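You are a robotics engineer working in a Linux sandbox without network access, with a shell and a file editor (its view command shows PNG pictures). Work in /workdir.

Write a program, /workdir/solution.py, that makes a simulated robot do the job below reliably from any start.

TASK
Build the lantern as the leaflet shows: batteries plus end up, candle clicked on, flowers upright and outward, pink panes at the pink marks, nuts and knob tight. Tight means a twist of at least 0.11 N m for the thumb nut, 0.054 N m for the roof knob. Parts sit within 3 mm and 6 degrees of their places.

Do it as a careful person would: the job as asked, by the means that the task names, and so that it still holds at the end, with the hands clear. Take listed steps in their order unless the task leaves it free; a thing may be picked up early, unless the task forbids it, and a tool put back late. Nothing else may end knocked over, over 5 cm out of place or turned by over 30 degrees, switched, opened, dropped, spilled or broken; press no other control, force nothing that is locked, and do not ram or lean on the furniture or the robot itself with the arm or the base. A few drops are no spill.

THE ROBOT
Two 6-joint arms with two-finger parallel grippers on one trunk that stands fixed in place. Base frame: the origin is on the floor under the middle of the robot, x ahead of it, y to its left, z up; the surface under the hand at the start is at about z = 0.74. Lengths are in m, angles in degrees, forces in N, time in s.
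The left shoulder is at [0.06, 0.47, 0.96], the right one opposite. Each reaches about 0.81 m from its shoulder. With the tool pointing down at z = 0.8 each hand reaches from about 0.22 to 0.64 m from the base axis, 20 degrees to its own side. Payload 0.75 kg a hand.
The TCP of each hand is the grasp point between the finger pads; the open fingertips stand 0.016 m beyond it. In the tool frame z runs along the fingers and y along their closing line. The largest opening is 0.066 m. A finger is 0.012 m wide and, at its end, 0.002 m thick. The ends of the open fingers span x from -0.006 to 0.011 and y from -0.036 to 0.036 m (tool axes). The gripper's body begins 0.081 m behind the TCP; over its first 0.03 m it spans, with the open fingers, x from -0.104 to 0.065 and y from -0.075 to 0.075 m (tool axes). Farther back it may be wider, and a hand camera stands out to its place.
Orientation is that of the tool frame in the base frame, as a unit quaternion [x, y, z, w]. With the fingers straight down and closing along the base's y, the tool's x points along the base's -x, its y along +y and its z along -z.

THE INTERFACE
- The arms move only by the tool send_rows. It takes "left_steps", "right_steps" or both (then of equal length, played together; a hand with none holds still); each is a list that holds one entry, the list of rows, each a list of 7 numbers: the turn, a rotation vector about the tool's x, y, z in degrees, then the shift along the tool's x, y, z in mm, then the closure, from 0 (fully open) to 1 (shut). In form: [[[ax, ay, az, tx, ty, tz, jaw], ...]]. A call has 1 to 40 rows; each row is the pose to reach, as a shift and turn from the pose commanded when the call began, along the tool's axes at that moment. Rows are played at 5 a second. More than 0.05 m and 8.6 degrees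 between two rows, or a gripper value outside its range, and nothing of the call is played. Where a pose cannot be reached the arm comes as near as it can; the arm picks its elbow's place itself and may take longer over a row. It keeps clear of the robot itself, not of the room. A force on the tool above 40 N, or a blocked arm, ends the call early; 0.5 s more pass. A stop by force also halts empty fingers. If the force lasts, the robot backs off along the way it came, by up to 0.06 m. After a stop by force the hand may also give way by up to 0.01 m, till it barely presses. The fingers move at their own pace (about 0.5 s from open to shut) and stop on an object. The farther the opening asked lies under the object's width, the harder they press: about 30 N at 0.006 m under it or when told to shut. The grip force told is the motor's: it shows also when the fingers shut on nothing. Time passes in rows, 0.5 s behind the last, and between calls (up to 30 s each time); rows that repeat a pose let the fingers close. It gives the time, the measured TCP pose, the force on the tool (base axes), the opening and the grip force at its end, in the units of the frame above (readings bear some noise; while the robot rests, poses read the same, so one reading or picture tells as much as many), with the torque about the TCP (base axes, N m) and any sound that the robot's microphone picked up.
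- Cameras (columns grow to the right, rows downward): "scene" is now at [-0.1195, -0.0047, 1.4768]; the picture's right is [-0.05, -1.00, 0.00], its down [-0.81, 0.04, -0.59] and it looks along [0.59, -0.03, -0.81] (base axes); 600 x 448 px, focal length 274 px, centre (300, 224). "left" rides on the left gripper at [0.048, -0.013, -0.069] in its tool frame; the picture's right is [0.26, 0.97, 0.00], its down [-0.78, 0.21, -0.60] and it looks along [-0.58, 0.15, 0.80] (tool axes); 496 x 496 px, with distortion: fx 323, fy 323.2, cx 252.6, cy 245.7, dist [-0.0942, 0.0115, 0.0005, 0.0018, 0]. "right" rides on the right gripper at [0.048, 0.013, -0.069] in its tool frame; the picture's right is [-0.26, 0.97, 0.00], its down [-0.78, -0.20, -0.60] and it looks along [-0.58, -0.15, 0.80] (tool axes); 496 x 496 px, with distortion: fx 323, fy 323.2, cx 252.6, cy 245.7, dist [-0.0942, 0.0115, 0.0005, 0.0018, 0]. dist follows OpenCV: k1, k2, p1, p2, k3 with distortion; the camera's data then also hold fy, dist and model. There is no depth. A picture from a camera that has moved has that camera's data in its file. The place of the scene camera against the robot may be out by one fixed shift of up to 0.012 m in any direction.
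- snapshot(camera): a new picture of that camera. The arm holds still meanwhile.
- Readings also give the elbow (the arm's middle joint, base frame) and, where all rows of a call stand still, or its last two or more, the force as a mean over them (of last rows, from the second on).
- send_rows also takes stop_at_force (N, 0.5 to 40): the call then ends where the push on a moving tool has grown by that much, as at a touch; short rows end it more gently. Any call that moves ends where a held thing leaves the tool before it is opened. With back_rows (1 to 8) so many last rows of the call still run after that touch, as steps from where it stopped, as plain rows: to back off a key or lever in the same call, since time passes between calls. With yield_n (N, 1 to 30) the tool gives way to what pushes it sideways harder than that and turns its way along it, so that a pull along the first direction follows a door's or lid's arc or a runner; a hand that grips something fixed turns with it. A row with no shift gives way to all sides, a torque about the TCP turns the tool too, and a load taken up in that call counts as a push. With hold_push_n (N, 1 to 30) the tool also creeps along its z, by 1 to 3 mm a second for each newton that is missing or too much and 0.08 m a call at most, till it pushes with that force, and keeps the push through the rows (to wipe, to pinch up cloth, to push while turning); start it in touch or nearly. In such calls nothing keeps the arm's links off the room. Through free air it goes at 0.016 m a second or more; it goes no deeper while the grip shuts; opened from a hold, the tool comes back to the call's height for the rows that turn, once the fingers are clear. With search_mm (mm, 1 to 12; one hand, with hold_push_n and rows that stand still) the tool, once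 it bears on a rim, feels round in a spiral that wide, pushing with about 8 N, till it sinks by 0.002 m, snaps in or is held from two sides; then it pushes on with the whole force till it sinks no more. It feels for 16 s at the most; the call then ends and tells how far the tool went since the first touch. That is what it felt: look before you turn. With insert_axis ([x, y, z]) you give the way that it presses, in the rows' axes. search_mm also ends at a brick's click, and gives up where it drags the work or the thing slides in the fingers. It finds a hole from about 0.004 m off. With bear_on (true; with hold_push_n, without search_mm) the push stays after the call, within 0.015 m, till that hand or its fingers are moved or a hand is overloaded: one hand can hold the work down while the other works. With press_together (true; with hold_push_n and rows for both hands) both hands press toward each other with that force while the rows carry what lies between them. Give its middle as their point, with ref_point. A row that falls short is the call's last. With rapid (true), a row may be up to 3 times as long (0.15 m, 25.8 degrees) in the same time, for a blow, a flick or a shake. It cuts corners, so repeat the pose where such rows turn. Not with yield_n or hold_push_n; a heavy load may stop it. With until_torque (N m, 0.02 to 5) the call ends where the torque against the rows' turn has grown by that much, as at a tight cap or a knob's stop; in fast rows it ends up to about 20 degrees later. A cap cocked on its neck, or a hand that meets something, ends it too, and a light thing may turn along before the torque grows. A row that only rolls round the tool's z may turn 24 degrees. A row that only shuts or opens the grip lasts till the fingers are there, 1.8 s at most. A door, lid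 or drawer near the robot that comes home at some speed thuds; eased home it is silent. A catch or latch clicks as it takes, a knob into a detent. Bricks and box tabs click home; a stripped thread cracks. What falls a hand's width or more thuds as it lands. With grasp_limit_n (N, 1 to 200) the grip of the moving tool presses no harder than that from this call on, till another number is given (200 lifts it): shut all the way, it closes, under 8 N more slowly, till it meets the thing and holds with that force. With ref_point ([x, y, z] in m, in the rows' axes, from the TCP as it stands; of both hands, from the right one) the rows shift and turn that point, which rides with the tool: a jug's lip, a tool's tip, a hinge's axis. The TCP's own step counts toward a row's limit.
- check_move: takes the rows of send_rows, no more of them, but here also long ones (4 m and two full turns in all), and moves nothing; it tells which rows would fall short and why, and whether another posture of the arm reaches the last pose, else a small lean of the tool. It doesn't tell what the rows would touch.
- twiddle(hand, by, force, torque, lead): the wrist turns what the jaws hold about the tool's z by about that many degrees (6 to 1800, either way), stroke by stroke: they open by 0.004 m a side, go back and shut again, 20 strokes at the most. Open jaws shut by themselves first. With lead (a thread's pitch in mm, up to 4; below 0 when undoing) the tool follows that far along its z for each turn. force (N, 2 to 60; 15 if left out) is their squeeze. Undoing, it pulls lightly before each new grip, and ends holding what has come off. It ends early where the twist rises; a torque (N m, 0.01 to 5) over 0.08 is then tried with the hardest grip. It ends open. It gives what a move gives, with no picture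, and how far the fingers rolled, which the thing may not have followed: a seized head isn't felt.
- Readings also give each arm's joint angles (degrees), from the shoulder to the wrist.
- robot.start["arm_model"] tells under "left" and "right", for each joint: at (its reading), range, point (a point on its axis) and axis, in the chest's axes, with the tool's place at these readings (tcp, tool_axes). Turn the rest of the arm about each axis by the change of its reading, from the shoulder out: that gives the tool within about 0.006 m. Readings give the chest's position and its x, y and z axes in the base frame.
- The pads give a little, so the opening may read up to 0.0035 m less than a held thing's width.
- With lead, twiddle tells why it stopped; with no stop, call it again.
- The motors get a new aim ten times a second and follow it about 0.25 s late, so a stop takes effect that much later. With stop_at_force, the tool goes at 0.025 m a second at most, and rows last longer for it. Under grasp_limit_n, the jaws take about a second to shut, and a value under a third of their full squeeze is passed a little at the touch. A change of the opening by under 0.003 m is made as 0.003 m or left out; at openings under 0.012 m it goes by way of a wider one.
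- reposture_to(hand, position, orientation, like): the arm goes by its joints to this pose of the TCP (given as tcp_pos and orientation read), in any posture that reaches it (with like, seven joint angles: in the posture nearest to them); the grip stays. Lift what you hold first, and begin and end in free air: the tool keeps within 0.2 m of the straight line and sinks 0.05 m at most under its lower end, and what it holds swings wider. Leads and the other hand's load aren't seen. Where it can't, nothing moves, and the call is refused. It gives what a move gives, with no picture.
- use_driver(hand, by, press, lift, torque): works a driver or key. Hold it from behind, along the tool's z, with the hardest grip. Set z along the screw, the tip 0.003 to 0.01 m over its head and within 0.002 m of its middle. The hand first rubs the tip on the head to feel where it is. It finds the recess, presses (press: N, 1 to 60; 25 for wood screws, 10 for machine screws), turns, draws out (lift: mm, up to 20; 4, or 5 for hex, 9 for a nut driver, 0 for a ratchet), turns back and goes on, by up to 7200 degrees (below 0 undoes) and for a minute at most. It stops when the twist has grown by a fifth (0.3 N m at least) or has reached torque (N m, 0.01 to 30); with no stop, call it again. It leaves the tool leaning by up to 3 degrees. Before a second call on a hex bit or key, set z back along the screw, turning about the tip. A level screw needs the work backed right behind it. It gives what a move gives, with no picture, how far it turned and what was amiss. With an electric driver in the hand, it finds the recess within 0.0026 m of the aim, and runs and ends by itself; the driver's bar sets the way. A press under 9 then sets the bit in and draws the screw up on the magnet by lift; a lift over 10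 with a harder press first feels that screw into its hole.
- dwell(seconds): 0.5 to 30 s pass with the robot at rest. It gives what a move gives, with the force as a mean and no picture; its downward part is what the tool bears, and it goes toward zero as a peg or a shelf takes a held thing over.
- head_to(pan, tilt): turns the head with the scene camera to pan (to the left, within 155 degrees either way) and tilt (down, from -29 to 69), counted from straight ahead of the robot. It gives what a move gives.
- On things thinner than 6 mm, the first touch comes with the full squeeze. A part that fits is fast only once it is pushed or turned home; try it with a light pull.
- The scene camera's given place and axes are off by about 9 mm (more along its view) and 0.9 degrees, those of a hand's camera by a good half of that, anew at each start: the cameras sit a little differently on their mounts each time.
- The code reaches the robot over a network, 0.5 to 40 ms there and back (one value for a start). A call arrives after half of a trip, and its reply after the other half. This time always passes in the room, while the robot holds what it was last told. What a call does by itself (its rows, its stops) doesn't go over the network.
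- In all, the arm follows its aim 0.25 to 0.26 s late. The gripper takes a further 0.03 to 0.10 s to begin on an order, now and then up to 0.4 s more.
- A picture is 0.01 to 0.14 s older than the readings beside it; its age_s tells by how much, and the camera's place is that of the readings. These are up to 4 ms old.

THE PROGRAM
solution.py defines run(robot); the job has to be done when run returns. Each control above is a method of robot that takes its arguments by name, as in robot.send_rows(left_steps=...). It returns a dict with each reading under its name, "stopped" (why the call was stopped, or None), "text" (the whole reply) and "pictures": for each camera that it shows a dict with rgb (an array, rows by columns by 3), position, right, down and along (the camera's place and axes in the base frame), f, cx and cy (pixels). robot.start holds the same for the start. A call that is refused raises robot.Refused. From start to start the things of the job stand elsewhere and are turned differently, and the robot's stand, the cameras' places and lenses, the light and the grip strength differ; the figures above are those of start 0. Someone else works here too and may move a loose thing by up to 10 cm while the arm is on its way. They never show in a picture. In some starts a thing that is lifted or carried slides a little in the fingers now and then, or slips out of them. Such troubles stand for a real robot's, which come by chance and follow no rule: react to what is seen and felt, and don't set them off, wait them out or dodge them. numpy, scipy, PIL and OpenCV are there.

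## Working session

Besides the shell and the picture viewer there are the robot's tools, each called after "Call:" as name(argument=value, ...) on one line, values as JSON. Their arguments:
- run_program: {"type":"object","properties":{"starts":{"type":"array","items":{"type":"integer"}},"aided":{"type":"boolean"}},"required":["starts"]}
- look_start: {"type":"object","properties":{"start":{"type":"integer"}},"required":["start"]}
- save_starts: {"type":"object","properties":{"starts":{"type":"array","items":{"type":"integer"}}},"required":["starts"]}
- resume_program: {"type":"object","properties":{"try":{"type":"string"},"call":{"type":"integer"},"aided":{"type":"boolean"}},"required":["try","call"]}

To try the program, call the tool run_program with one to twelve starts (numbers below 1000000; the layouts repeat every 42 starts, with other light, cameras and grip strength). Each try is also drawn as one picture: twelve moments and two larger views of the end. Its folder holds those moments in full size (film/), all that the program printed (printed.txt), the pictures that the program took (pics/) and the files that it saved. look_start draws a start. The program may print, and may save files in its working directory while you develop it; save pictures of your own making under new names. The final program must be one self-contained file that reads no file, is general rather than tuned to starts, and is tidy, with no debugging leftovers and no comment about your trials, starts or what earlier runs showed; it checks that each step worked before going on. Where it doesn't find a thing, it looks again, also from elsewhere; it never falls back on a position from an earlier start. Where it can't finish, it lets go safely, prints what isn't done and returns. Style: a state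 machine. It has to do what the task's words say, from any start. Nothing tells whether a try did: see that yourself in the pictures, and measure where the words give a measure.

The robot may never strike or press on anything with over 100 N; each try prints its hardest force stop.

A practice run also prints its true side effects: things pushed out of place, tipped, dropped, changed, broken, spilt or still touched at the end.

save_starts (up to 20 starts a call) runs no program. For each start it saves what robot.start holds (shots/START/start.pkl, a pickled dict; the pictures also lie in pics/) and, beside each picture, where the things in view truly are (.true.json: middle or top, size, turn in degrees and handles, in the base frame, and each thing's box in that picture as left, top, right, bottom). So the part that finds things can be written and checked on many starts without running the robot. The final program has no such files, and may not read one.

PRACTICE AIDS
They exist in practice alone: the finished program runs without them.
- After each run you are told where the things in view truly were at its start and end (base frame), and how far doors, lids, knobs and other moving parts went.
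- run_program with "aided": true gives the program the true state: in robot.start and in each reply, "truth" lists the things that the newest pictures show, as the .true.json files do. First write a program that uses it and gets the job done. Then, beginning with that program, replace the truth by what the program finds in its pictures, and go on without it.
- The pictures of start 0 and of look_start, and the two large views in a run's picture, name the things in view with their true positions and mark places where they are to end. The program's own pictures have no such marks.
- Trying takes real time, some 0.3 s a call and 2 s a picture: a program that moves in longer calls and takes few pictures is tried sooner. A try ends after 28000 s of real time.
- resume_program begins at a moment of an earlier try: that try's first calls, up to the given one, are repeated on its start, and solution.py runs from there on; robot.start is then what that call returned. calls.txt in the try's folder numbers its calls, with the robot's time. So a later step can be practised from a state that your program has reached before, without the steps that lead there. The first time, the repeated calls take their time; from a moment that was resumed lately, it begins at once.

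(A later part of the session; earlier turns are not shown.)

```bash
cd /workdir/src; cat s00_head.py s10_kinematics.py s20_shape.py s25_parts.py
```

```text
"""Builds the flower lantern with two arms.

Lengths are in mm and angles in radians. Poses are 4x4 matrices in the kit's frame: its origin is
on the mat under the middle of the lantern's base, x points away from the robot and z up.
"""
import copy
import itertools
from functools import cached_property

import cv2
import numpy as np
from scipy.linalg import block_diag
from scipy.spatial import ConvexHull
from scipy.spatial.transform import Rotation

cv2.setNumThreads(1)
DEG = np.pi / 180
UP = np.array([0.0, 0.0, 1.0])
HANDS = ("left", "right")


# ---------------------------------------------------------------- rigid motions

def rot_about(axis, a):
    """Rotation matrices about a coordinate axis, for one angle or an array of them."""
    i, j = (axis + 1) % 3, (axis + 2) % 3
    R = np.zeros(np.shape(a) + (3, 3))
    R[..., axis, axis] = 1
    R[..., i, i] = R[..., j, j] = np.cos(a)
    R[..., j, i] = np.sin(a)
    R[..., i, j] = -R[..., j, i]
    return R


def rot_x(a):
    return rot_about(0, a)


def rot_y(a):
    return rot_about(1, a)


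def rot_z(a):
    return rot_about(2, a)


def rot_exp(w):
    return cv2.Rodrigues(np.asarray(w, float))[0]


def rot_log(R):
    v = 0.5 * np.array([R[2, 1] - R[1, 2], R[0, 2] - R[2, 0], R[1, 0] - R[0, 1]])
    s, c = np.linalg.norm(v), 0.5 * (np.trace(R) - 1)
    if c < -0.9:
        return Rotation.from_matrix(R).as_rotvec()
    return v if s < 1e-9 else v * np.arctan2(s, c) / s


def pose(p=(0, 0, 0), R=np.eye(3)):
    T = np.zeros(np.broadcast_shapes(np.shape(p)[:-1], np.shape(R)[:-2]) + (4, 4))
    T[..., :3, :3], T[..., :3, 3], T[..., 3, 3] = R, p, 1
    return T


def inverse(T):
    return np.linalg.inv(T)


def apply(T, points):
    """Points (or one point) moved by a pose; a stack of poses gives a stack of results."""
    if T.ndim == 2:
        return np.asarray(points) @ T[:3, :3].T + T[:3, 3]
    return np.atleast_2d(points) @ np.swapaxes(T[..., :3, :3], -1, -2) + T[..., None, :3, 3]


def shifted(T, d):
    return pose(T[..., :3, 3] + d, T[..., :3, :3])


def nudged(T, x):
    """T shifted by x[:3] and turned by x[3:] about its own origin, both in the parent's axes."""
    return pose(T[:3, 3] + x[:3], rot_exp(x[3:]) @ T[:3, :3])


def offset(A, B):
    """The x with nudged(B, x) == A."""
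    return np.r_[A[:3, 3] - B[:3, 3], rot_log(A[:3, :3] @ B[:3, :3].T)]


def lever(d):
    """Takes a nudge about one point to the same nudge about a point d farther on."""
    J = np.eye(6)
    J[:3, 3:] = np.cross(np.eye(3), d).T
    return J


def turned(R):
    """Takes a nudge into axes turned by R."""
    return np.kron(np.eye(2), R)


def length(v):
    return np.linalg.norm(v, axis=-1)


def unit(v):
    return v / (length(v)[..., None] + 1e-12)


def wrap(a, period=2 * np.pi):
    return (a + period / 2) % period - period / 2


def angle_between(a, b):
    return np.arccos(np.clip(np.sum(unit(a) * unit(b), -1), -1, 1))


def turn_onto(a, b):
    """The least rotation that takes the direction a to b."""
    axis = np.cross(a, b)
    if length(axis) < 1e-9:
        axis = np.cross(a, [0.3, 0.8, 0.5])
    return rot_exp(unit(axis) * angle_between(a, b))


def aimed(heading, pitch, roll=0.0):
    """Tool axes: from straight down, leant by pitch toward heading and rolled about the fingers."""
    return rot_z(heading) @ rot_y(-pitch) @ rot_z(roll) @ np.diag([-1.0, 1.0, -1.0])


def combinations(*lists):
    """Every choice of one value from each list, as one flat array per list."""
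    return [a.ravel() for a in np.meshgrid(*lists, indexing="ij")]


def spread(shift, turn):
    """A 6x6 covariance from standard deviations in mm and degrees (numbers or triples)."""
    return np.diag(np.r_[np.broadcast_to(shift, 3), np.broadcast_to(turn, 3) * DEG] ** 2)


# DEBUG
import time, sys
def note(*words):
    print(*[np.round(w, 2) if isinstance(w, (float, np.ndarray)) else w for w in words])


def show(x):
    return np.r_[x[:3], x[3:] / DEG]
from s00_head import *


# ---------------------------------------------------------------- kinematics and its calibration

SHOULDER = {"left": np.array([60.0, 470, 960]), "right": np.array([60.0, -470, 960])}
UPPER_ARM, FOREARM, HAND = np.array([59.55, 0, 300]), 300.0, 199.8
FLANGE_TO_TOOL = np.array([[0, 0, 1.0], [0, 1, 0], [-1, 0, 0]])
JOINT_LOW = np.array([-120, -95, 12, -166, 12, -166]) * DEG
JOINT_HIGH = np.array([120, 66, 165, 166, 119, 166]) * DEG


def forward(q):
    """Tool pose in the shoulder's frame, and a point on and the axis of each joint."""
    q = np.asarray(q)
    R1 = rot_z(q[..., 0])
    R3 = R1 @ rot_y(q[..., 1] + q[..., 2] - np.pi / 2)
    R4 = R3 @ rot_x(q[..., 3])
    R6 = R4 @ rot_y(q[..., 4]) @ rot_x(q[..., 5])
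    elbow = R1 @ rot_y(q[..., 1]) @ UPPER_ARM
    wrist = elbow + FOREARM * R3[..., 0]
    points = np.stack([0 * elbow, 0 * elbow, elbow, wrist, wrist, wrist], -2)
    axes = np.stack([R1[..., 2], R1[..., 1], R1[..., 1], R3[..., 0], R4[..., 1], R6[..., 0]], -2)
    return pose(wrist + HAND * R6[..., 0], R6 @ FLANGE_TO_TOOL), points, axes


def backward(T):
    """Joint angles for tool poses in the shoulder's frame, with the wrist bent down; NaN out of reach."""
    R6 = T[..., :3, :3] @ FLANGE_TO_TOOL.T
    wrist = T[..., :3, 3] - HAND * R6[..., 0]
    upper, slant = length(UPPER_ARM), np.arctan2(UPPER_ARM[0], UPPER_ARM[2])
    c = (length(wrist) ** 2 - upper ** 2 - FOREARM ** 2) / (2 * upper * FOREARM)
    bend = np.arccos(np.where(np.abs(c) <= 1, c, np.nan))
    q1 = np.arctan2(wrist[..., 1], wrist[..., 0])
    q2 = np.arctan2(length(wrist[..., :2]), wrist[..., 2]) - np.arctan2(FOREARM * np.sin(bend), upper + FOREARM * c) - slant
    M = np.swapaxes(rot_z(q1) @ rot_y(q2 + bend + slant - np.pi / 2), -1, -2) @ R6
    return np.stack([q1, q2, bend + slant, np.arctan2(M[..., 1, 0], -M[..., 2, 0]),
                     np.arccos(np.clip(M[..., 0, 0], -1, 1)), np.arctan2(M[..., 0, 1], M[..., 0, 2])], -1)


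def joint_room(q):
    """By what angle the hand may turn before a joint, or the arm's length, is at its end; negative beyond that."""
    stretch = 3.0 * (0.996 - np.cos((q[..., 2] - 0.196) / 2))
    return np.nan_to_num(np.minimum(np.minimum(q - JOINT_LOW, JOINT_HIGH - q).min(-1), stretch), nan=-9)


def camera_mount(hand):
    side = 1 if hand == "left" else -1
    axes = np.array([[side * 0.2563, 0.9666, 0], [-0.7757, side * 0.2052, -0.5967], [-0.5766, side * 0.153, 0.8025]])
    u, _, vt = np.linalg.svd(axes.T)
    return pose([47.8, -side * 12.7, -69.3], u @ vt)


class Calibration:
    """Where an arm and its camera truly are for given joint readings.

    Its 18 unknowns are the shoulder's pose, the joints' zeros and the camera's place on the tool.
    """

    DOUBT = np.r_[15, 15, 3, np.array([0.6, 0.6, 1, 1.3, 0.7, 0.4, 3.5, 1.6, 2.2]) * DEG, 4.5, 3.5, 5, np.full(3, 0.35 * DEG)]

    def __init__(self, hand, kit):
        self.shoulder, self.zero, self.mount = inverse(kit) @ pose(SHOULDER[hand]), np.zeros(6), camera_mount(hand)

    def adjust(self, x):
        self.shoulder, self.zero, self.mount = nudged(self.shoulder, x[:6]), self.zero + x[6:12], nudged(self.mount, x[12:])

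    def tool(self, q):
        return self.shoulder @ forward(q + self.zero)[0]

    def joints(self, T):
        return backward(inverse(self.shoulder) @ T) - self.zero

    def camera(self, q):
        return self.tool(q) @ self.mount

    def forearm(self, q):
        """The pose of the elbow, with x along the forearm."""
        _, points, axes = forward(q + self.zero)
        along, across = axes[..., 3, :], axes[..., 2, :]
        return self.shoulder @ pose(points[..., 2, :], np.stack([along, across, np.cross(along, across)], -1))

    def skeleton(self, q):
        """Shoulder, elbow, wrist and the root of the fingers."""
        T, points, _ = forward(q + self.zero)
        line = np.concatenate([points[..., 1:4, :], (T[..., :3, 3] - 90 * T[..., :3, 2])[..., None, :]], -2)
        return apply(self.shoulder, line)

    def by_joints(self, q, point):
        """How the joints nudge the hand about a point."""
        _, points, axes = forward(q + self.zero)
        points, axes = apply(self.shoulder, points), axes @ self.shoulder[:3, :3].T
        return np.c_[np.cross(axes, point - points), axes].T

    def slopes(self, q):
        """How the unknowns nudge the camera."""
        eye = self.camera(q)[:3, 3]
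        return np.c_[lever(eye - self.shoulder[:3, 3]), self.by_joints(q, eye), turned(self.tool(q)[:3, :3])]
from s10_kinematics import *


# ---------------------------------------------------------------- shapes

def square(x, y, z, dx, dy):
    return np.array([(x + i * dx / 2, y + j * dy / 2, z) for i, j in ((-1, -1), (1, -1), (1, 1), (-1, 1))], float)


def ring(x, y, z, r, n):
    a = np.linspace(0, 2 * np.pi, n, endpoint=False)
    return np.c_[x + r * np.cos(a), y + r * np.sin(a), z + 0 * a]


def cuboid(xs, ys, zs):
    return np.array(list(itertools.product(xs, ys, zs)), float)


class Shape:
    """A rigid thing as convex solids (to hide and to hit), and edges and coloured patches (to be seen)."""

    def __init__(self, step=2.0, colour=None):
        self.step, self.colour = step, colour
        self.solids, self.rounds, self.patches = [], [], []
        self.points, self.tangents = np.zeros((0, 3)), np.zeros((0, 3))
        self.skin = np.zeros((0, 3), np.float32)

    def solid(self, corners, spacing=5.0):
        """Adds a convex solid; points along its sharp ridges join the skin that may touch other things."""
        corners = np.asarray(corners, float)
        hull = ConvexHull(corners)
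        planes = np.unique(hull.equations.round(5), axis=0)
        skin = [corners]
        for face, others, normal in zip(hull.simplices, hull.neighbors, hull.equations[:, :3]):
            for k, other in enumerate(others):
                a, b = sorted(np.delete(face, k))
                if normal @ hull.equations[other, :3] < 0.99:
                    n = int(length(corners[a] - corners[b]) / spacing)
                    skin.append(np.linspace(corners[a], corners[b], n + 2)[1:-1])
        skin = np.unique(np.vstack(skin).round(2), axis=0).astype(np.float32)
        middle = (corners.min(0) + corners.max(0)) / 2
        self.solids.append((planes.astype(np.float32), skin, middle, length(corners - middle).max()))
        self.skin = np.vstack([self.skin, skin])
        if self.colour:
            a, b, c = corners[hull.simplices].transpose(1, 0, 2)
            areas = length(np.cross(b - a, c - a))[:, None] * hull.equations[:, :3]
            self.patches.append((self.colour, (a + b + c) / 3, areas))

    def edge(self, points, tangents):
        self.points = np.vstack([self.points, points])
        self.tangents = np.vstack([self.tangents, tangents])

    def line(self, a, b):
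        a, b = np.asarray(a, float), np.asarray(b, float)
        n = max(2, round(length(b - a) / self.step))
        self.edge(np.linspace(a, b, n + 2)[1:-1], np.tile(unit(b - a), (n, 1)))

    def loop(self, corners):
        for a, b in zip(corners, np.roll(corners, -1, axis=0)):
            self.line(a, b)

    def circle(self, x, y, z, r):
        points = ring(x, y, z, r, max(12, int(2 * np.pi * r / self.step)))
        self.edge(points, np.cross(UP, points - (x, y, z)) / r)

    def box(self, x, y, z0, z1, dx, dy, edges=True):
        low, high = square(x, y, z0, dx, dy), square(x, y, z1, dx, dy)
        self.solid(np.vstack([low, high]))
        if edges:
            self.loop(low)
            self.loop(high)
            for a, b in zip(low, high):
                self.line(a, b)

    def barrel(self, x, y, z0, z1, r0, r1=None, rims=(True, True), outline=True):
        r1 = r0 if r1 is None else r1
        n = 6 if max(r0, r1) < 5 else 10 if max(r0, r1) < 15 else 16
        self.solid(np.vstack([ring(x, y, z0, r0, n), ring(x, y, z1, r1, n)]), 8.0)
        for show, r, z in zip(rims, (r0, r1), (z0, z1)):
            if show:
                self.circle(x, y, z, r)
        if outline:
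            self.rounds.append((x, y, z0, z1, r0, r1))

    def edges_from(self, eye):
        """All edge samples, with the outlines of round solids as seen from eye."""
        points, tangents = [self.points], [self.tangents]
        for x, y, z0, z1, r0, r1 in self.rounds:
            d = np.hypot(eye[0] - x, eye[1] - y)
            r_eye = r0 + (r1 - r0) * (eye[2] - z0) / (z1 - z0)
            if abs(r_eye) >= d:
                continue
            n = max(2, int(np.hypot(z1 - z0, r1 - r0) / self.step))
            for side in (-1, 1):
                a = np.arctan2(eye[1] - y, eye[0] - x) + side * np.arccos(r_eye / d)
                low, high = (np.array([x + r * np.cos(a), y + r * np.sin(a), z]) for r, z in ((r0, z0), (r1, z1)))
                points.append(np.linspace(low, high, n + 2)[1:-1])
                tangents.append(np.tile(unit(high - low), (n, 1)))
        return np.vstack(points), np.vstack(tangents)

    def hides(self, eye, points, slack=0.15):
        """Which points lie behind one of the solids, but for one that houses the eye; all in the shape's frame."""
        hidden = np.zeros(len(points), bool)
        rays = points - eye
        sights = unit(rays)
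        for planes, _, middle, radius in self.solids:
            d = middle - eye
            near = np.flatnonzero(~hidden & (d @ d - np.maximum(sights @ d, 0) ** 2 < (radius + 2) ** 2))
            start = planes[:, :3] @ eye + planes[:, 3] + slack
            if len(near) and start.max() > 12:
                rate = rays[near] @ planes[:, :3].T
                t = -start / np.where(np.abs(rate) < 1e-9, 1e-9, rate)
                hidden[near] = np.maximum(np.where(rate < 0, t, 0).max(1), 0) < np.minimum(np.where(rate >= 0, t, 1).min(1), 1)
        return hidden


def depth_of(points, planes, T):
    """For each pose in T: how near the points, moved by it, come to the convex solid with these planes."""
    moved = (planes @ T).astype(np.float32)
    return (moved[..., :3] @ points.T + moved[..., 3:]).max(1).min(1)


def clearance(shape, poses, things, enough=25.0):
    """The least gap between the shape, at each of the poses, and the things [(shape, pose)]; at most enough."""
    poses = np.reshape(poses, (-1, 4, 4))
    gap = np.full(len(poses), enough)
    middles = apply(poses, np.array([s[2] for s in shape.solids]))
    radii = np.array([s[3] for s in shape.solids])
    for other, place in things:
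        theirs = apply(place, np.array([s[2] for s in other.solids]))
        rough = length(middles[:, :, None] - theirs) - radii[:, None] - np.array([s[3] for s in other.solids])
        if rough.min() >= enough:
            continue
        T = inverse(place) @ poses
        back = inverse(T)
        for i, j in zip(*np.nonzero(rough.min(0) < enough)):
            mine, solid = shape.solids[i], other.solids[j]
            k = np.flatnonzero((rough[:, i, j] < gap) & (gap > -1))
            k = k[(apply(T[k], mine[2])[:, 0] @ solid[0][:, :3].T + solid[0][:, 3]).max(1) - mine[3] < gap[k]]
            if len(k):
                gap[k] = np.minimum.reduce([gap[k], depth_of(mine[1], solid[0], T[k]), depth_of(solid[1], mine[0], back[k])])
    return gap
from s20_shape import *


# ---------------------------------------------------------------- the grippers and the kit

FINGERTIP = 15.7
WIDEST = 66.0
MAT_HEIGHT = 751.0
TABLE, WALL = -11.0, -650.0
DECK = 21.6
POCKET = DECK - 6
ROD_TOP = 152.8
RODS = [(50.0, 50.0), (50.0, -50.0), (-50.0, 50.0), (-50.0, -50.0)]
MAT = (-205.0, 115.0, -390.0, 390.0)
BORE = 9.5
PAD = np.array([3.3, 0, 9.5])
GRIPPERS = {}


def gripper_shape(hand, gap):
    """The gripper's solids in the tool's frame."""
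    key = hand, round(gap * 5) / 5
    if key not in GRIPPERS:
        if len(GRIPPERS) > 80:
            GRIPPERS.clear()
        shape = GRIPPERS[key] = Shape()
        for side in (-1, 1):
            def finger(points):
                return (np.array(points, float) + (0, key[1] / 2, 0)) * (1, side, 1)
            shape.solid(finger([(x, y, FINGERTIP) for x in (-1.7, 8.3) for y in (0, 1.8)]
                               + [(x, y, -51) for x in (-26, 21.5) for y in (6.6, 31)]))
            shape.solid(finger(np.vstack([cuboid((-28, 23), (6.6, 31), (-51, -56)), cuboid((-17, 17), (2, 28), (-82,))])), 7)
        side = -1 if hand == "left" else 1
        shape.solid(cuboid((-16, 16), (-75, 75), (-104, -81)), 7)
        shape.solid(cuboid((-24, 24), (-32, 32), (-215, -104)), 10)
        shape.solid([(x, y, z) for x, z in ((-104, -86), (-104, -116), (-70, -95), (-24, -122), (-24, -145), (-70, -134))
                     for y in (-23, 23)], 8)
        shape.solid([(x, side * y, z) for x, z in ((16, -88), (46, -69), (65, -80), (65, -90), (50, -102), (16, -102))
                     for y in (0, 27)], 8)
    return GRIPPERS[key]


def finger_edges(gap):
    """The edges of the fingers that their own camera sees."""
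    shape = Shape()
    a, b, c, apex = (-1.62, -0.08, 15.6), (8.2, 0.04, 15.8), (8.2, 1.71, 15.8), (1.9, 1.86, -1.84)
    for side in (-1, 1):
        for ends in ((a, b), (a, (-20.14, 5.06, -36.1)), (b, (18.09, 5.55, -36.1)), (c, (18.51, 24.72, -36.1)),
                     (apex, (8.63, 5.32, -36.1)), (apex, (-10.28, 5.17, -36.1))):
            shape.line(*(np.array(ends) + (0, gap / 2, 0)) * (1, side, 1))
    return shape


def forearm_shape():
    shape = Shape()
    shape.solid(cuboid((0, FOREARM), (-34, 34), (-28, 28)), 15)
    return shape


def base_shape():
    """The lantern's base with its pockets, pink marks and rods."""
    shape = Shape(3.0)
    shape.box(0, 0, 0, DECK, 150, 150)
    shape.loop(square(0, 0, DECK, 25, 43))
    for side in (-1, 1):
        shape.loop(square(side * 67, 0, DECK + 0.2, 10, 50))
    for x, y in RODS:
        shape.loop(square(x, y, DECK, 23.4, 23.4))
        shape.barrel(x, y, DECK, ROD_TOP - 1.5, 2.95, rims=(False, False))
        shape.circle(x, y, ROD_TOP, 1.9)
    return shape


def racks_shape():
    """What is fixed to the mat, and the mat's outline."""
    shape = Shape(2.5)
    shape.box(-150, 0, 0, 13.5, 30, 84)
    for side in (-1, 1):
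        shape.circle(-150, side * 25, 13.5, 7.7)
        shape.box(-90, 300 + side * 51.5, 0, 14, 94, 17, edges=False)
    for x, y in itertools.product((3, 73), (-180, -310)):
        shape.box(x, y, 0, 17, 20, 70, edges=False)
    shape.step = 6.0
    shape.loop(square((MAT[0] + MAT[1]) / 2, (MAT[2] + MAT[3]) / 2, 0, MAT[1] - MAT[0], MAT[3] - MAT[2]))
    return shape


def ground_shape():
    shape = Shape()
    shape.solid(cuboid(MAT[:2], MAT[2:], (TABLE, 0)), 1e3)
    shape.solid(cuboid((-500, 500), (WALL, 900), (TABLE - 200, TABLE)), 1e4)
    return shape


def leaflet_shape():
    """A board that leans back from its foot, and the room behind it."""
    shape = Shape(8.0)
    face = [(0, -212, TABLE), (0, 212, TABLE), (145, 212, 255), (145, -212, 255)]
    shape.solid(face + [(200, y, TABLE) for y in (-212, 212)], 20)
    shape.loop(np.array(face, float))
    return shape


def holder_shape():
    shape = Shape(1.5, "dark")
    shape.box(0, 0, 0, 6, 21.5, 40.5)
    shape.barrel(0, 0, 6, 9, 27, outline=False)
    shape.box(0, 0, 9, 45.8, 21.8, 40.8)
    for y in (-BORE, BORE):
        shape.circle(0, y, 45.8, 7.8)
    return shape


def battery_shape():
    shape = Shape(1.2, "navy")
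    shape.barrel(0, 0, 0, 35, 7)
    shape.colour = "silver"
    shape.barrel(0, 0, 35, 49, 7, rims=(False, True))
    return shape


def candle_shape():
    shape = Shape(2.0, "cream")
    shape.barrel(0, 0, 0, 63.3, 27)
    shape.barrel(0, 0, 63.3, 66, 27, 23.7, rims=(False, True), outline=False)
    shape.colour = "amber"
    shape.barrel(0, 0, 71, 85, 4.4, 0.8, rims=(False, False))
    return shape


def post_shape():
    shape = Shape(2.0, "dark")
    shape.box(0, 0, 0, 120, 22, 22, edges=False)
    outline = np.vstack([apply(pose(R=rot_z(k * np.pi / 2)), [(11, -11, 0), (11, -2.4, 0), (6, -2.4, 0), (6, 2.4, 0), (11, 2.4, 0)])
                         for k in range(4)])
    for z in (0, 120):
        shape.loop(outline + (0, 0, z))
        shape.circle(0, 0, z, 3.6)
    shape.step = 4.0
    for corner in outline[::5]:
        shape.line(corner, corner + (0, 0, 120))
    return shape


def pane_shape(colour):
    """The flowers are on the face toward -x."""
    shape = Shape(3.0, colour)
    shape.box(0, 0, 0, 113, 3, 87)
    return shape


def frame_shape():
    shape = Shape(3.0, "brown")
    for k, outline in itertools.product(range(4), ([(36, -15), (36, 15), (66, 15), (66, -15)], [(36, 15), (15, 36), (15, 66), (66, 66), (66, 15)])):
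        shape.solid(apply(pose(R=rot_z(k * np.pi / 2)), [(x, y, z) for x, y in outline for z in (0, 6)]), 8)
    for z in (0, 6):
        shape.loop(square(0, 0, z, 132, 132))
        shape.circle(0, 0, z, 36)
        for x, y in RODS:
            shape.circle(x, y, z, 3.6)
    return shape


def nut_shape():
    shape = Shape(1.2, "brass")
    shape.barrel(0, 0, 0, 3, 6.4, rims=(True, False))
    shape.barrel(0, 0, 3, 12, 11.3)
    for z in (0, 12):
        shape.circle(0, 0, z, 3.15)
    return shape


def roof_shape():
    shape = Shape(2.0, "dark")
    shape.barrel(0, 0, 0, 5.6, 35, rims=(True, False), outline=False)
    shape.barrel(0, 0, 5.6, 7.8, 46, outline=False)
    shape.barrel(0, 0, 7.8, 27.8, 46, 13.7, rims=(False, False))
    shape.barrel(0, 0, 27.8, 46, 13.7)
    shape.barrel(0, 0, 46, 54, 2.9, rims=(False, False))
    return shape


def knob_shape():
    shape = Shape(1.2, "brass")
    shape.barrel(0, 0, 0, 2, 7, rims=(True, False))
    shape.barrel(0, 0, 2, 12, 12.8)
    for z0, z1, r0, r1 in ((12, 14.6, 11, 9.6), (14.6, 16.7, 9.6, 5.6), (16.7, 17.5, 5.6, 1.5)):
        shape.barrel(0, 0, z0, z1, r0, r1, rims=(False, False))
    shape.circle(0, 0, 0, 3)
    return shape


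class Kind:
    """A kind of part: its shape, how often it repeats about its z axis, the ways it rests and the ways to hold it.

    Each way to rest is a tilt, in degrees, after a turn about the part's axis.
    """

    def __init__(self, name, shape, turns, middle, rests=((0, 0),)):
        self.name, self.shape, self.turns, self.middle = name, shape, turns, np.array([0, 0, middle])
        self.rests = [rot_y(tilt * DEG) @ rot_z(turn * DEG) for tilt, turn in rests]
        self.colours = list(dict.fromkeys(patch[0] for patch in shape.patches))
        self.radius = length(shape.skin - self.middle).max()
        self.tools, self.widths, self.costs = np.zeros((0, 4, 4)), np.zeros(0), np.zeros(0)
        low = shape.skin[shape.skin[:, 2] < 0.1]
        self.foot = low[[np.argmax(low @ (np.cos(a), np.sin(a), 0)) for a in (np.arange(4) + 0.4) * np.pi / 2]].astype(float)

    def hold(self, width, points, pitches, heading=0, cost=0.0, axes=np.eye(3)):
        """Adds the grips that have the pads at one of the points and leave the rest of the part alone."""
        k, pitch, roll = combinations(range(len(points)), np.array(pitches) * DEG, (0, np.pi))
        R = axes @ aimed(heading * DEG, pitch, roll)
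        tools = pose(np.array(points)[k] - R @ PAD, R)
        tools = tools[clearance(gripper_shape("left", width + 6), tools, [(self.shape, np.eye(4))], 3.0) > 1.5]
        lever_arm = length(apply(tools, PAD)[:, 0, :2])
        self.tools = np.vstack([self.tools, tools])
        self.widths = np.r_[self.widths, np.full(len(tools), width)]
        self.costs = np.r_[self.costs, cost + 0.01 * lever_arm]
        return self

    def variants(self, T):
        """The poses that look the same as T; for a round part the first has its y axis level."""
        first = np.arctan2(T[2, 1], T[2, 0]) if self.turns > 4 and T[2, 2] < 0.999 else 0
        return T @ pose(R=rot_z(first + np.arange(self.turns) * 2 * np.pi / self.turns))


def on_axis(*heights):
    return [(0, 0, z) for z in heights]


ROUND = 24
ANY_WAY = (0, 0), (90, 0), (180, 0)
FOREARM_SHAPE = forearm_shape()
BASE = Kind("base", base_shape(), 2, 11)
HOLDER = (Kind("battery holder", holder_shape(), 2, 23, ((0, 0), (113, 0), (100, 90), (180, 0)))
          .hold(21.8, [(0, y, z) for y in (0, -8) for z in (30, 37)], range(-30, 91, 10), 90)
          .hold(40.8, on_axis(30, 37), range(0, 91, 10), 0))
BATTERY = Kind("battery", battery_shape(), ROUND, 25, ANY_WAY).hold(14, on_axis(40), range(0, 131, 10)).hold(14, on_axis(25, 12), range(60, 181, 15), cost=0.5)
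CANDLE = Kind("candle", candle_shape(), ROUND, 35, ANY_WAY[:2]).hold(54, on_axis(52, 40), range(0, 131, 10)).hold(54, on_axis(15), range(90, 181, 15), cost=0.5)
POST = Kind("corner post", post_shape(), 4, 60, ANY_WAY[:2]).hold(22, on_axis(108, 90), range(0, 101, 10)).hold(22, on_axis(60, 25), range(45, 136, 15), cost=0.3)
PANES = [Kind(f"{colour} pane", pane_shape(colour), 1, 56, ()).hold(3, [(0, y, 103) for y in (-20, 0, 20)], range(-90, 91, 10), 90)
         .hold(3, [(0, y, z) for y in (-30, 30) for z in (80, 45)], range(-105, 106, 15), 90, 0.3) for colour in ("pink", "blue")]
FRAME = Kind("top frame", frame_shape(), 4, 3).hold(30, [(-51, 0, 3)], range(-50, 51, 10), 90)
NUT = Kind("thumb nut", nut_shape(), ROUND, 7, ANY_WAY).hold(22.6, on_axis(10), range(0, 61, 10)).hold(22.6, on_axis(7), range(75, 181, 15), cost=0.5)
ROOF = Kind("roof", roof_shape(), ROUND, 15, ((0, 0), (130, 0))).hold(27.4, on_axis(39), range(0, 71, 10))
KNOB = Kind("roof knob", knob_shape(), ROUND, 9, ANY_WAY).hold(25.4, on_axis(10), range(0, 61, 10)).hold(25.4, on_axis(7), range(75, 181, 15), cost=0.5)


class Part:
    """One loose part: where it was last seen (None if lost), and whether it has been built in."""

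    def __init__(self, kind, T):
        self.kind, self.shape, self.pose = kind, kind.shape, T
        self.built = kind is BASE

    @property
    def middle(self):
        return apply(self.pose, self.kind.middle)


def racked_parts():
    """The parts that come in their own stands on the mat."""
    return ([Part(POST, pose((65, 150 + 60 * k, 0))) for k in range(4)] + [Part(FRAME, pose((-90, 300, 14)))]
            + [Part(kind, pose((x + 2.4, y, 0), rot_y(-2.4 * DEG))) for x in (3, 73) for kind, y in zip(PANES, (-180, -310))])
```

```bash
cd /workdir/src; cat s30_vision.py s50_arm.py
```

```text
from s25_parts import *


# ---------------------------------------------------------------- pictures and edge fitting

COLOURS = {
    "dark": ((-5, 0.035, -0.07), (-0.3, 0.26, 0.03)), "silver": ((-0.6, 0.06, -0.04), (1, 0.3, 0.04)),
    "navy": ((-2, -2, -0.04), (0.2, -0.25, 0.3)), "cream": ((-0.7, 0.24, 0.005), (1, 0.42, 0.08)),
    "brass": ((-3, 0.72, 0.11), (1, 4, 1.5)), "brown": ((-2, 0.3, -0.08), (-0.1, 0.65, 0.005)),
    "amber": ((-2, 0.6, 0.03), (1, 3, 0.8)), "pink": ((-1.5, 0.15, -0.5), (1, 0.8, -0.07)), "blue": ((-1, -0.8, -0.04), (1, -0.06, 0.08))}


def likeness(rgb, mat, colour):
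    """From 0 to 1: how well the brightness, warmth and greenness of pixels, against the mat's, keep to a colour's bounds."""
    tone = np.log((rgb + 4) / (mat + 4)) @ np.array([[1 / 3, 1, -0.5], [1 / 3, 0, 1], [1 / 3, -1, -0.5]])
    low, high = COLOURS[colour]
    return np.clip(0.5 + np.minimum(tone - low, high - tone) / (0.3, 0.06, 0.03), 0, 1).min(-1)


class Picture:
    """One camera picture with its lens, and the edge maps that fits are scored on.

    A look adds the camera's true pose, the hands' shapes, the mat's colour and the shares of the landmarks found.
    """

    def __init__(self, data):
        self.rgb = np.ascontiguousarray(data["rgb"])
        self.size = np.array(self.rgb.shape[1::-1])
        self.focal = np.array([data["f"], data.get("fy", data["f"])], float)
        self.centre = np.array([data["cx"], data["cy"]], float)
        self.dist = np.array(data.get("dist", np.zeros(5)), float)
        u, _, vt = np.linalg.svd(np.array([data["right"], data["down"], data["along"]]).T)
        self.told = pose(1000 * np.array(data["position"]), u @ vt)
        self.camera, self.hands, self.mat, self.shares = self.told, [], None, {}
        self.maps = {}
        self.grain = float(np.median(np.abs(self.slopes[0][::2, ::2])))

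    @cached_property
    def smooth(self):
        return cv2.GaussianBlur(self.rgb.astype(np.float32), (0, 0), 0.7)

    @cached_property
    def slopes(self):
        return [cv2.Sobel(self.smooth, -1, i, 1 - i, ksize=3) / 8 for i in (1, 0)]

    @cached_property
    def floor(self):
        """The slope from which an edge begins to count."""
        return 1.0 + 1.5 * self.grain + 0.012 * cv2.blur(self.smooth.mean(2), (5, 5))

    def cut(self, points=None):
        """A copy without the maps, of the whole picture or of the piece that shows the points."""
        piece = copy.copy(self)
        piece.maps = {}
        for name in ("smooth", "slopes", "floor"):
            piece.__dict__.pop(name, None)
        if points is not None:
            uv = self.pixels(points)
            low = np.clip(uv.min(0) - 20, 0, self.size - 40).astype(int)
            high = np.clip(uv.max(0) + 20, low + 40, self.size).astype(int)
            piece.rgb, piece.size, piece.centre = self.rgb[low[1]:high[1], low[0]:high[0]], high - low, self.centre - low
        return piece

    def pixels(self, points):
        return self.project(apply(inverse(self.camera), points))

    def colours(self, points):
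        uv = np.clip(np.rint(self.pixels(points)).astype(int), 0, self.size - 1)
        return cv2.blur(self.rgb, (3, 3))[uv[:, 1], uv[:, 0]].astype(float)

    def shows(self, points, things, slack=-1.0):
        """Which of the points are in the picture, and not behind the hands or the things."""
        k = np.flatnonzero(self.inside(apply(inverse(self.camera), points)))
        for shape, T in self.hands + things:
            back = inverse(T)
            k = k[~shape.hides(apply(back, self.camera[:3, 3]), apply(back, points[k]), slack)]
        return np.isin(np.arange(len(points)), k)

    def project(self, Q):
        """Pixels of points given in the camera's frame."""
        z = np.maximum(Q[..., 2], 1.0)
        x, y = Q[..., 0] / z, Q[..., 1] / z
        k1, k2, p1, p2, k3 = self.dist
        r2 = np.minimum(x * x + y * y, 2.5)
        g = 1 + r2 * (k1 + r2 * (k2 + r2 * k3))
        return self.centre + self.focal * np.stack([x * g + 2 * p1 * x * y + p2 * (r2 + 2 * x * x),
                                                    y * g + p1 * (r2 + 2 * y * y) + 2 * p2 * x * y], -1)

    def inside(self, Q, margin=3):
        uv = self.project(Q)
        return (Q[..., 2] > 15) & (uv > margin).all(-1) & (uv < self.size - 1 - margin).all(-1)

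    def sample(self, image, uv):
        uv = np.asarray(uv, np.float32)
        return cv2.remap(image, uv[..., 0], uv[..., 1], cv2.INTER_LINEAR, borderMode=cv2.BORDER_REPLICATE)

    def edge_map(self, reach):
        """For 8 directions: how well an edge of that direction passes within reach pixels."""
        if 0 not in self.maps:
            maps, (gx, gy) = [], self.slopes
            for a in np.arange(8) * np.pi / 8:
                c, s = np.float32(np.cos(a)), np.float32(np.sin(a))
                across, along = (np.sqrt((g * g).mean(2)) for g in (gx * c + gy * s, gy * c - gx * s))
                m = np.maximum(across - 1.2 * along, 0) / self.floor
                maps.append(m * m / (1 + m * m))
            self.maps[0] = np.uint8(255 * np.array(maps))
        if reach not in self.maps:
            disc = cv2.getStructuringElement(cv2.MORPH_ELLIPSE, (2 * reach + 1,) * 2)
            wide = [cv2.GaussianBlur(cv2.dilate(m, disc), (0, 0), 0.3 + 0.6 * reach) for m in self.maps[0]]
            self.maps[reach] = np.int8([0.5 * m - 0.3 * cv2.blur(m, (8 * reach + 9,) * 2) for m in wide])
        return self.maps[reach]

    def find_edges(self, uv, normal, reach):
        """The offset along each normal to the best edge nearby, and that edge's weight."""
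        steps = np.arange(-np.ceil(reach) - 1, np.ceil(reach) + 1.25, 0.5)
        tangent = normal @ [[0, 1], [-1, 0]]
        at = uv[:, None] + steps[None, :, None] * normal[:, None]
        gx, gy = (sum(self.sample(g, at + k * tangent[:, None]) for k in (-1.2, 0, 1.2)) / 3 for g in self.slopes)
        across = np.sqrt(((gx * normal[:, None, :1] + gy * normal[:, None, 1:]) ** 2).mean(2))
        along = np.sqrt(((gx * tangent[:, None, :1] + gy * tangent[:, None, 1:]) ** 2).mean(2))
        strength = np.maximum(across - 1.2 * along, 0)[:, 1:-1] / self.sample(self.floor, at)[:, 1:-1]
        before, here, after = across[:, :-2], across[:, 1:-1], across[:, 2:]
        weight = np.where((here >= before) & (here > after), strength ** 2 / (1 + strength ** 2), 0)
        merit = weight * (1 + strength) ** 0.3 * np.exp(-0.5 * (steps[1:-1] / (0.6 * reach)) ** 2)
        i, k = np.arange(len(uv)), merit.argmax(1)
        fine = 0.25 * (before[i, k] - after[i, k]) / np.minimum(before[i, k] - 2 * here[i, k] + after[i, k], -1e-6)
        return steps[1:-1][k] + np.clip(fine, -0.25, 0.25), weight[i, k]


class Match:
    """A fitted pose, the information behind it, and the share of the expected edges that was found, in all and per view."""

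    def __init__(self, T, info, found, counts, surprise=0.0):
        self.pose, self.info, self.count = T, info, counts.sum()
        self.shares = (found / np.maximum(counts, 1))[counts >= 15]
        self.share = self.shares.mean() if len(self.shares) and self.count >= 25 else 0.0
        self.merit = self.share - 0.002 * surprise


class Fit:
    """Fits the pose of a rigid group of shapes to the edges of one or more pictures.

    views: (picture, camera pose, [(shape, pose) that may hide the group]) in one common frame.
    group: [(shape, pose in the group's frame)].
    slack: by how much each view may be off sideways, and by what share of its distance along the line of sight.
    """

    def __init__(self, views, group, slack=(0.0, 0.0)):
        self.views, self.group, self.slack = views, group, slack

    def visible(self, T, limit=900):
        """For each view the edge samples in sight: points and tangents in the group's frame."""
        found = []
        for picture, camera, others in self.views:
            M = inverse(camera) @ T
            eye = inverse(M)[:3, 3]
            parts = [(A, *shape.edges_from(apply(inverse(A), eye))) for shape, A in self.group]
            P = np.vstack([apply(A, p) for A, p, _ in parts])
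            D = np.vstack([d @ A[:3, :3].T for A, _, d in parts])
            sight = P - eye
            span = np.linalg.norm(np.cross(unit(sight), D), axis=1)
            keep = np.flatnonzero(picture.inside(apply(M, P)) & (span > 0.2))
            if len(keep) > 3 * limit:
                keep = keep[np.linspace(0, len(keep) - 1, 3 * limit).astype(int)]
            for shape, A in self.group:
                keep = keep[~shape.hides(apply(inverse(A), eye), apply(inverse(A), P[keep]))]
            for shape, A in others:
                B = inverse(A) @ T
                keep = keep[~shape.hides(apply(B, eye), apply(B, P[keep] - 1.5 * unit(sight[keep])), -0.6)]
            if len(keep) > limit:
                keep = keep[np.linspace(0, len(keep) - 1, limit).astype(int)]
            found.append((P[keep], D[keep]))
        return found

    def linearise(self, T, seen, errors):
        """For each view, off by its error: pixels, edge normals and d(pixel)/d(nudge of T)."""
        out = []
        for (picture, camera, _), (P, D), error in zip(self.views, seen, errors):
            R = camera[:3, :3]
            arm = P @ T[:3, :3].T
            Q = (arm + T[:3, 3] + error - camera[:3, 3]) @ R
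            uv = picture.project(Q)
            slope = np.stack([(picture.project(Q + 0.01 * R[k]) - uv) / 0.01 for k in range(3)], -1)
            tangent = unit(np.einsum("nij,nj->ni", slope, D @ T[:3, :3].T))
            out.append((uv, tangent @ [[0, 1], [-1, 0]], np.concatenate([slope, np.cross(arm[:, None], slope)], -1)))
        return out

    def search(self, T, cov, keep, budget):
        """Poses within about 2.5 sigma of T where many edges of the right direction lie."""
        lines = self.linearise(T, self.visible(T, 160), np.zeros((len(self.views), 3)))
        if sum(len(uv) for uv, _, _ in lines) < 12:
            return [T], 1.0
        values, vectors = np.linalg.eigh(cov)
        root = vectors * np.sqrt(np.maximum(values, 0))
        effect = np.vstack([np.einsum("ni,nij->nj", n, J) for _, n, J in lines]) @ root
        _, sizes, axes = np.linalg.svd(effect / np.sqrt(len(effect)), full_matrices=False)
        step = 1.3
        while np.prod(2 * np.floor(2.5 * sizes / step) + 1) > 2 * budget:
            step *= 1.15
        counts = np.floor(2.5 * sizes / step).astype(int)
        if not counts.any():
            return [T], 1.0
        grid = np.array(list(itertools.product(*[np.arange(-c, c + 1) * step / (s + 1e-9) for c, s in zip(counts, sizes)])))
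        grid = grid[(grid ** 2).sum(1) < 10]
        moves = grid @ axes @ root.T
        score = -0.004 * (grid ** 2).sum(1)
        for (picture, _, _), (uv, normal, J) in zip(self.views, lines):
            if len(uv):
                at = np.rint(uv + (moves @ J.reshape(-1, 6).T).reshape(len(moves), -1, 2)).astype(int)
                at = np.clip(at, 0, picture.size - 1)
                direction = np.rint(np.arctan2(normal[:, 1], normal[:, 0]) * 8 / np.pi).astype(int) % 8
                score += picture.edge_map(int(np.clip(round(0.6 * step), 1, 4)))[direction, at[..., 1], at[..., 0]].sum(1) / (127 * len(effect))
        best = []
        while len(best) < keep and score.max() > -1:
            k = score.argmax()
            best.append(nudged(T, moves[k]))
            score[np.linalg.norm((grid - grid[k]) * sizes, axis=1) < 2.1 * step] = -2
        return best, step

    def refine(self, T, prior, cov, reaches):
        """Moves T onto the edges nearby, looking so many pixels far in each round."""
        m = len(self.views)
        sights = np.array([T[:3, 3] - camera[:3, 3] for _, camera, _ in self.views])
        roots = self.slack[0] * np.eye(3) + self.slack[1] * sights[:, :, None] * unit(sights)[:, None]
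        stiffness, errors = block_diag(np.linalg.inv(cov), np.eye(3 * m)), np.zeros(3 * m)
        for n, reach in enumerate(reaches):
            if n % 3 == 0:
                seen = self.visible(T)
                counts = np.array([len(P) for P, _ in seen])
                if counts.sum() < 12:
                    return Match(T, np.zeros((6, 6)), np.zeros(m), counts)
            rows = []
            for v, (uv, normal, J) in enumerate(self.linearise(T, seen, np.einsum("vij,vj->vi", roots, errors.reshape(m, 3)))):
                if len(uv):
                    A = np.zeros((len(uv), 6 + 3 * m))
                    A[:, :6] = np.einsum("ni,nij->nj", normal, J)
                    A[:, 6 + 3 * v:9 + 3 * v] = A[:, :3] @ roots[v]
                    rows.append((A, *self.views[v][0].find_edges(uv, normal, reach)))
            A, gap, weight = (np.concatenate(part) for part in zip(*rows))
            trust = np.repeat(240 / np.maximum(counts, 60), counts)
            x, away = np.zeros(6 + 3 * m), np.r_[offset(T, prior), errors]
            for _ in range(4):
                w = trust * weight / (1 + ((gap - A @ x) / (0.3 * reach)) ** 2) ** 2
                info = (A.T * w) @ A
                x = np.linalg.solve(info + stiffness, (A.T * w) @ gap - stiffness @ away)
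            T, errors = nudged(T, x[:6]), errors + x[6:]
        found = np.bincount(np.repeat(range(m), counts), weight * np.exp(-0.5 * ((gap - A @ x) / 0.7) ** 2), m)
        info = info[:6, :6] - info[:6, 6:] @ np.linalg.solve(info[6:, 6:] + np.eye(3 * m), info[6:, :6])
        away = np.r_[offset(T, prior), errors]
        return Match(T, info, found, counts, away @ stiffness @ away)

    def rough(self, prior, cov, keep, budget=2500):
        """The best match round the prior, not yet refined to the end."""
        starts, step = self.search(prior, cov, keep, budget)
        return max((self.refine(T, prior, cov, (max(3, 1.5 * step), max(3, step), 2.5)) for T in starts), key=lambda match: match.merit)

    def finish(self, T, prior, cov):
        return self.refine(T, prior, cov, (2.5, 2, 2, 1.6, 1.6))

    def solve(self, prior, cov, keep=4):
        return self.finish(self.rough(prior, cov, keep).pose, prior, cov)
from s30_vision import *


# ---------------------------------------------------------------- moving an arm

STIFFNESS = np.array([80, 225, 240, 30, 80, 9]) * 1000.0


class Trouble(Exception):
    """A step did not go as planned."""


def travel(a, b):
    """How far the hand's farthest corner moves between tool poses."""
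    corners = np.array([[0, 0, 60.0], [-100, 0, -90], [0, 75, -90], [0, -75, -90]])
    return length(apply(a, corners) - apply(b, corners)).max(-1)


def subdivide(corners, step):
    """Postures along the straight joint path through the corners, about step mm apart."""
    path = [corners[0]]
    for a, b in zip(corners, corners[1:]):
        T = forward(np.linspace(a, b, 5))[0]
        path += list(np.linspace(a, b, int(travel(T[:-1], T[1:]).sum() / step) + 2)[1:])


class Arm:
    """One arm: its readings, its calibration, and commands that allow for sag and friction.

    In a tight place its way_out holds the fingers' opening and the shift that get the hand free.
    """

    def __init__(self, robot, hand):
        self.robot, self.hand, self.partner = robot, hand, None
        self.cal = Calibration(hand, np.eye(4))
        self.held, self.grip, self.width = None, None, 0.0
        self.way_out = None
        self.jaw = 0.0
        self.bias, self.side = np.zeros(6), np.zeros(6)
        self.friction = np.array([0.1, 0.75, 0.2, 0.1, 0.1, 0.1]) * DEG
        self.heard, self.astray = "", False
        self.read(robot.start)
        self.aim = self.q.copy()
        self.command = forward(self.q)[0]

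    def read(self, reply):
        p, quaternion = (reply[f"{self.hand}_{key}"] for key in ("tcp_pos", "orientation"))
        self.q = backward(pose(1000 * np.array(p) - SHOULDER[self.hand], Rotation.from_quat(quaternion).as_matrix()))
        self.gap = 1000 * reply[f"{self.hand}_finger_gap"]
        self.force, self.torque = (np.array(reply[f"{self.hand}_{key}"]) for key in ("ft_force", "wrist_torque"))

    def call(self, control, **arguments):
        """Uses one of the robot's controls and takes both arms' readings from the reply."""
        reply = getattr(self.robot, control)(**arguments)
        self.read(reply)
        self.partner.read(reply)
        self.heard += "".join(line for line in reply["text"].splitlines() if line.startswith("heard"))
        return reply

    @property
    def tool(self):
        return self.cal.tool(self.q)

    @property
    def empty(self):
        """Whether the fingers have shut farther than the held part allows."""
        return self.gap < max(self.width - 5, 0.4)

    @property
    def shape(self):
        return gripper_shape(self.hand, self.gap)

    def sag(self, q):
        wrist = length(forward(q)[1][3, :2])
        return np.array([0, 0.0022 * wrist, 0.5, 0, 0, 0]) * DEG + self.bias

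    def rows(self, commands, jaws):
        """Poses (in the shoulder's frame, as read) and closures as the argument of send_rows."""
        steps, turn = [], np.zeros(3)
        for D, jaw in zip(inverse(self.command) @ np.array(commands), jaws):
            r = rot_log(D[:3, :3])
            turn = min((r, r - 2 * np.pi * unit(r)), key=lambda v: length(v - turn))
            steps.append([float(v) for v in (*turn / DEG, *D[:3, 3], jaw)])
        return {f"{self.hand}_steps": [steps]}

    def reaches(self, postures):
        """Asks the robot whether it would follow a path of postures to the end."""
        picks = np.unique(np.linspace(0, len(postures) - 1, 36).astype(int))
        commands = [forward(q - self.sag(q))[0] for q in np.asarray(postures)[picks]]
        try:
            return "short" not in self.robot.check_move(**self.rows(commands, [self.jaw] * len(commands)))["text"]
        except self.robot.Refused:
            return False

    def send(self, commands, jaw=None, **options):
        """Plays poses as rows; returns why the robot stopped, or None."""
        jaws = np.broadcast_to(self.jaw if jaw is None else jaw, len(commands))
        rows, last = [], self.command
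        for T, closure in zip(commands, jaws):
            x = offset(T, last)
            n = int(max(length(x[:3]) / 48, length(x[3:]) / (8.3 * DEG))) + 1
            rows += [(nudged(last, x * k / n), closure) for k in range(1, n + 1)]
            last = T
        for first in range(0, len(rows), 40):
            reply = self.call("send_rows", **self.rows(*zip(*rows[first:first + 40])), **options)
            self.command, self.jaw = rows[first:first + 40][-1]
            stopped = reply["stopped"] or ("out of reach" if "out of reach" in reply["text"] else None)
            if stopped:
                self.resume()
                self.astray = True
            if self.held and self.empty:
                raise Trouble(f"the {self.held.kind.name} slipped out of the fingers")
            if stopped:
                return stopped
        return None

    def resume(self):
        """After the robot has set its own aim, takes the present posture as the one commanded."""
        self.aim, self.side = self.q.copy(), np.zeros(6)
        self.command = forward(self.q - self.sag(self.q))[0]

    def play(self, postures, jaw=None, rest=1, strain=0.0, **options):
        """Goes through postures, one per row, leading each moving joint by its friction and by a strain."""
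        commands = []
        for q in postures:
            step = q - self.aim
            self.side = np.where(np.abs(step) > 0.04 * DEG, np.sign(step), self.side)
            self.aim = q
            commands.append(forward(q - self.sag(q) + self.side * self.friction + strain)[0])
        return self.send(commands + commands[-1:] * rest, jaw, **options)

    def strain(self, point, force):
        """How far the joints give when the hand pushes down at a point with a force."""
        return -force * self.cal.by_joints(self.aim, point)[2] / STIFFNESS

    def adapt(self, before):
        """Learns sag and friction from where a slow move through free air came to rest."""
        miss = np.clip(self.q - self.aim, -DEG, DEG) * ((self.aim - before) * self.side > 0.5 * DEG)
        self.bias += 0.2 * miss
        self.friction = np.clip(self.friction - 0.15 * miss * self.side, 0, 1.2 * DEG)

    def sweep(self, corners, speed=40.0, jaw=None):
        """A move through free air along a joint path, easing in and out."""
        path = subdivide([self.aim, *corners], 4.0)
        T = forward(path)[0]
        turns = length(Rotation.from_matrix(T[1:, :3, :3] @ np.swapaxes(T[:-1, :3, :3], 1, 2)).as_rotvec())
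        way = np.r_[0, np.cumsum(np.maximum(length(np.diff(T[:, :3, 3], axis=0)), turns / DEG * 5.5) + 1e-6)]
        n = int(way[-1] / speed) + 3
        pace = np.minimum(np.minimum(np.arange(1, n + 1), np.arange(n, 0, -1)), 3) + 0.0
        marks = np.cumsum(pace) / pace.sum() * way[-1]
        return self.play(np.stack([np.interp(marks, way, path[:, j]) for j in range(6)], 1), jaw)

    def line(self, goal, step, start=None):
        """Postures that take the tool straight to the goal."""
        start = self.cal.tool(self.aim) if start is None else start
        x = offset(goal, start)
        n = int(travel(goal, start) / step) + 1
        postures = self.cal.joints(np.array([nudged(start, x * k / n) for k in range(1, n + 1)]))
        if joint_room(postures).min() < -6 * DEG:
            raise Trouble("the arm does not reach")
        return postures

    def glide(self, goal, step=8.0, free=False, **options):
        """A straight move, step mm a row."""
        before = self.aim
        stopped = self.play(self.line(goal, step), **options)
        if free and not stopped:
            self.adapt(before)
        return stopped

    def miss(self, goal, point):
        return apply(self.tool, point) - apply(goal, point)

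    def settle(self, goal, point, tolerance=1.0, height=2.0, tries=4, correction=0.0):
        """Corrects the aim in free air until a point of the tool is read to be where the goal has it.

        Returns the correction, which is best kept for the next few millimetres.
        """
        correction = correction + np.zeros(3)
        for _ in range(tries):
            miss = self.miss(goal, point)
            miss *= np.r_[[length(miss[:2]) > tolerance] * 2, abs(miss[2]) > height]
            if not miss.any():
                break
            correction -= 0.7 * miss
            if length(correction) > 14:
                raise Trouble(f"the {self.hand} hand is held back by something")
            if self.glide(shifted(goal, correction), 4.0, rest=0):
                raise Trouble(f"the {self.hand} arm was stopped")
        return correction

    def relax(self):
        """Stops pushing on whatever the hand touches."""
        pushing = self.command
        self.resume()
        command, self.command = self.command, pushing
        self.send([command])

    def open_to(self, gap):
        jaw = float(np.clip(1 - gap / WIDEST, 0, 1))
        if abs(jaw - self.jaw) > 0.03:
            self.send([self.command] * 2, jaw)

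    def shut(self, force=200):
        self.send([self.command] * 3, 1.0, grasp_limit_n=force)

    def repose(self, q):
        """Commands a posture outright, which also makes the commanded pose known again."""
        self.aim, self.side, self.astray = q, np.zeros(6), False
        self.command = forward(q - self.sag(q))[0]
        self.call("reposture_to", hand=self.hand, position=list((self.command[:3, 3] + SHOULDER[self.hand]) / 1000),
                  orientation=list(Rotation.from_matrix(self.command[:3, :3]).as_quat()))
```

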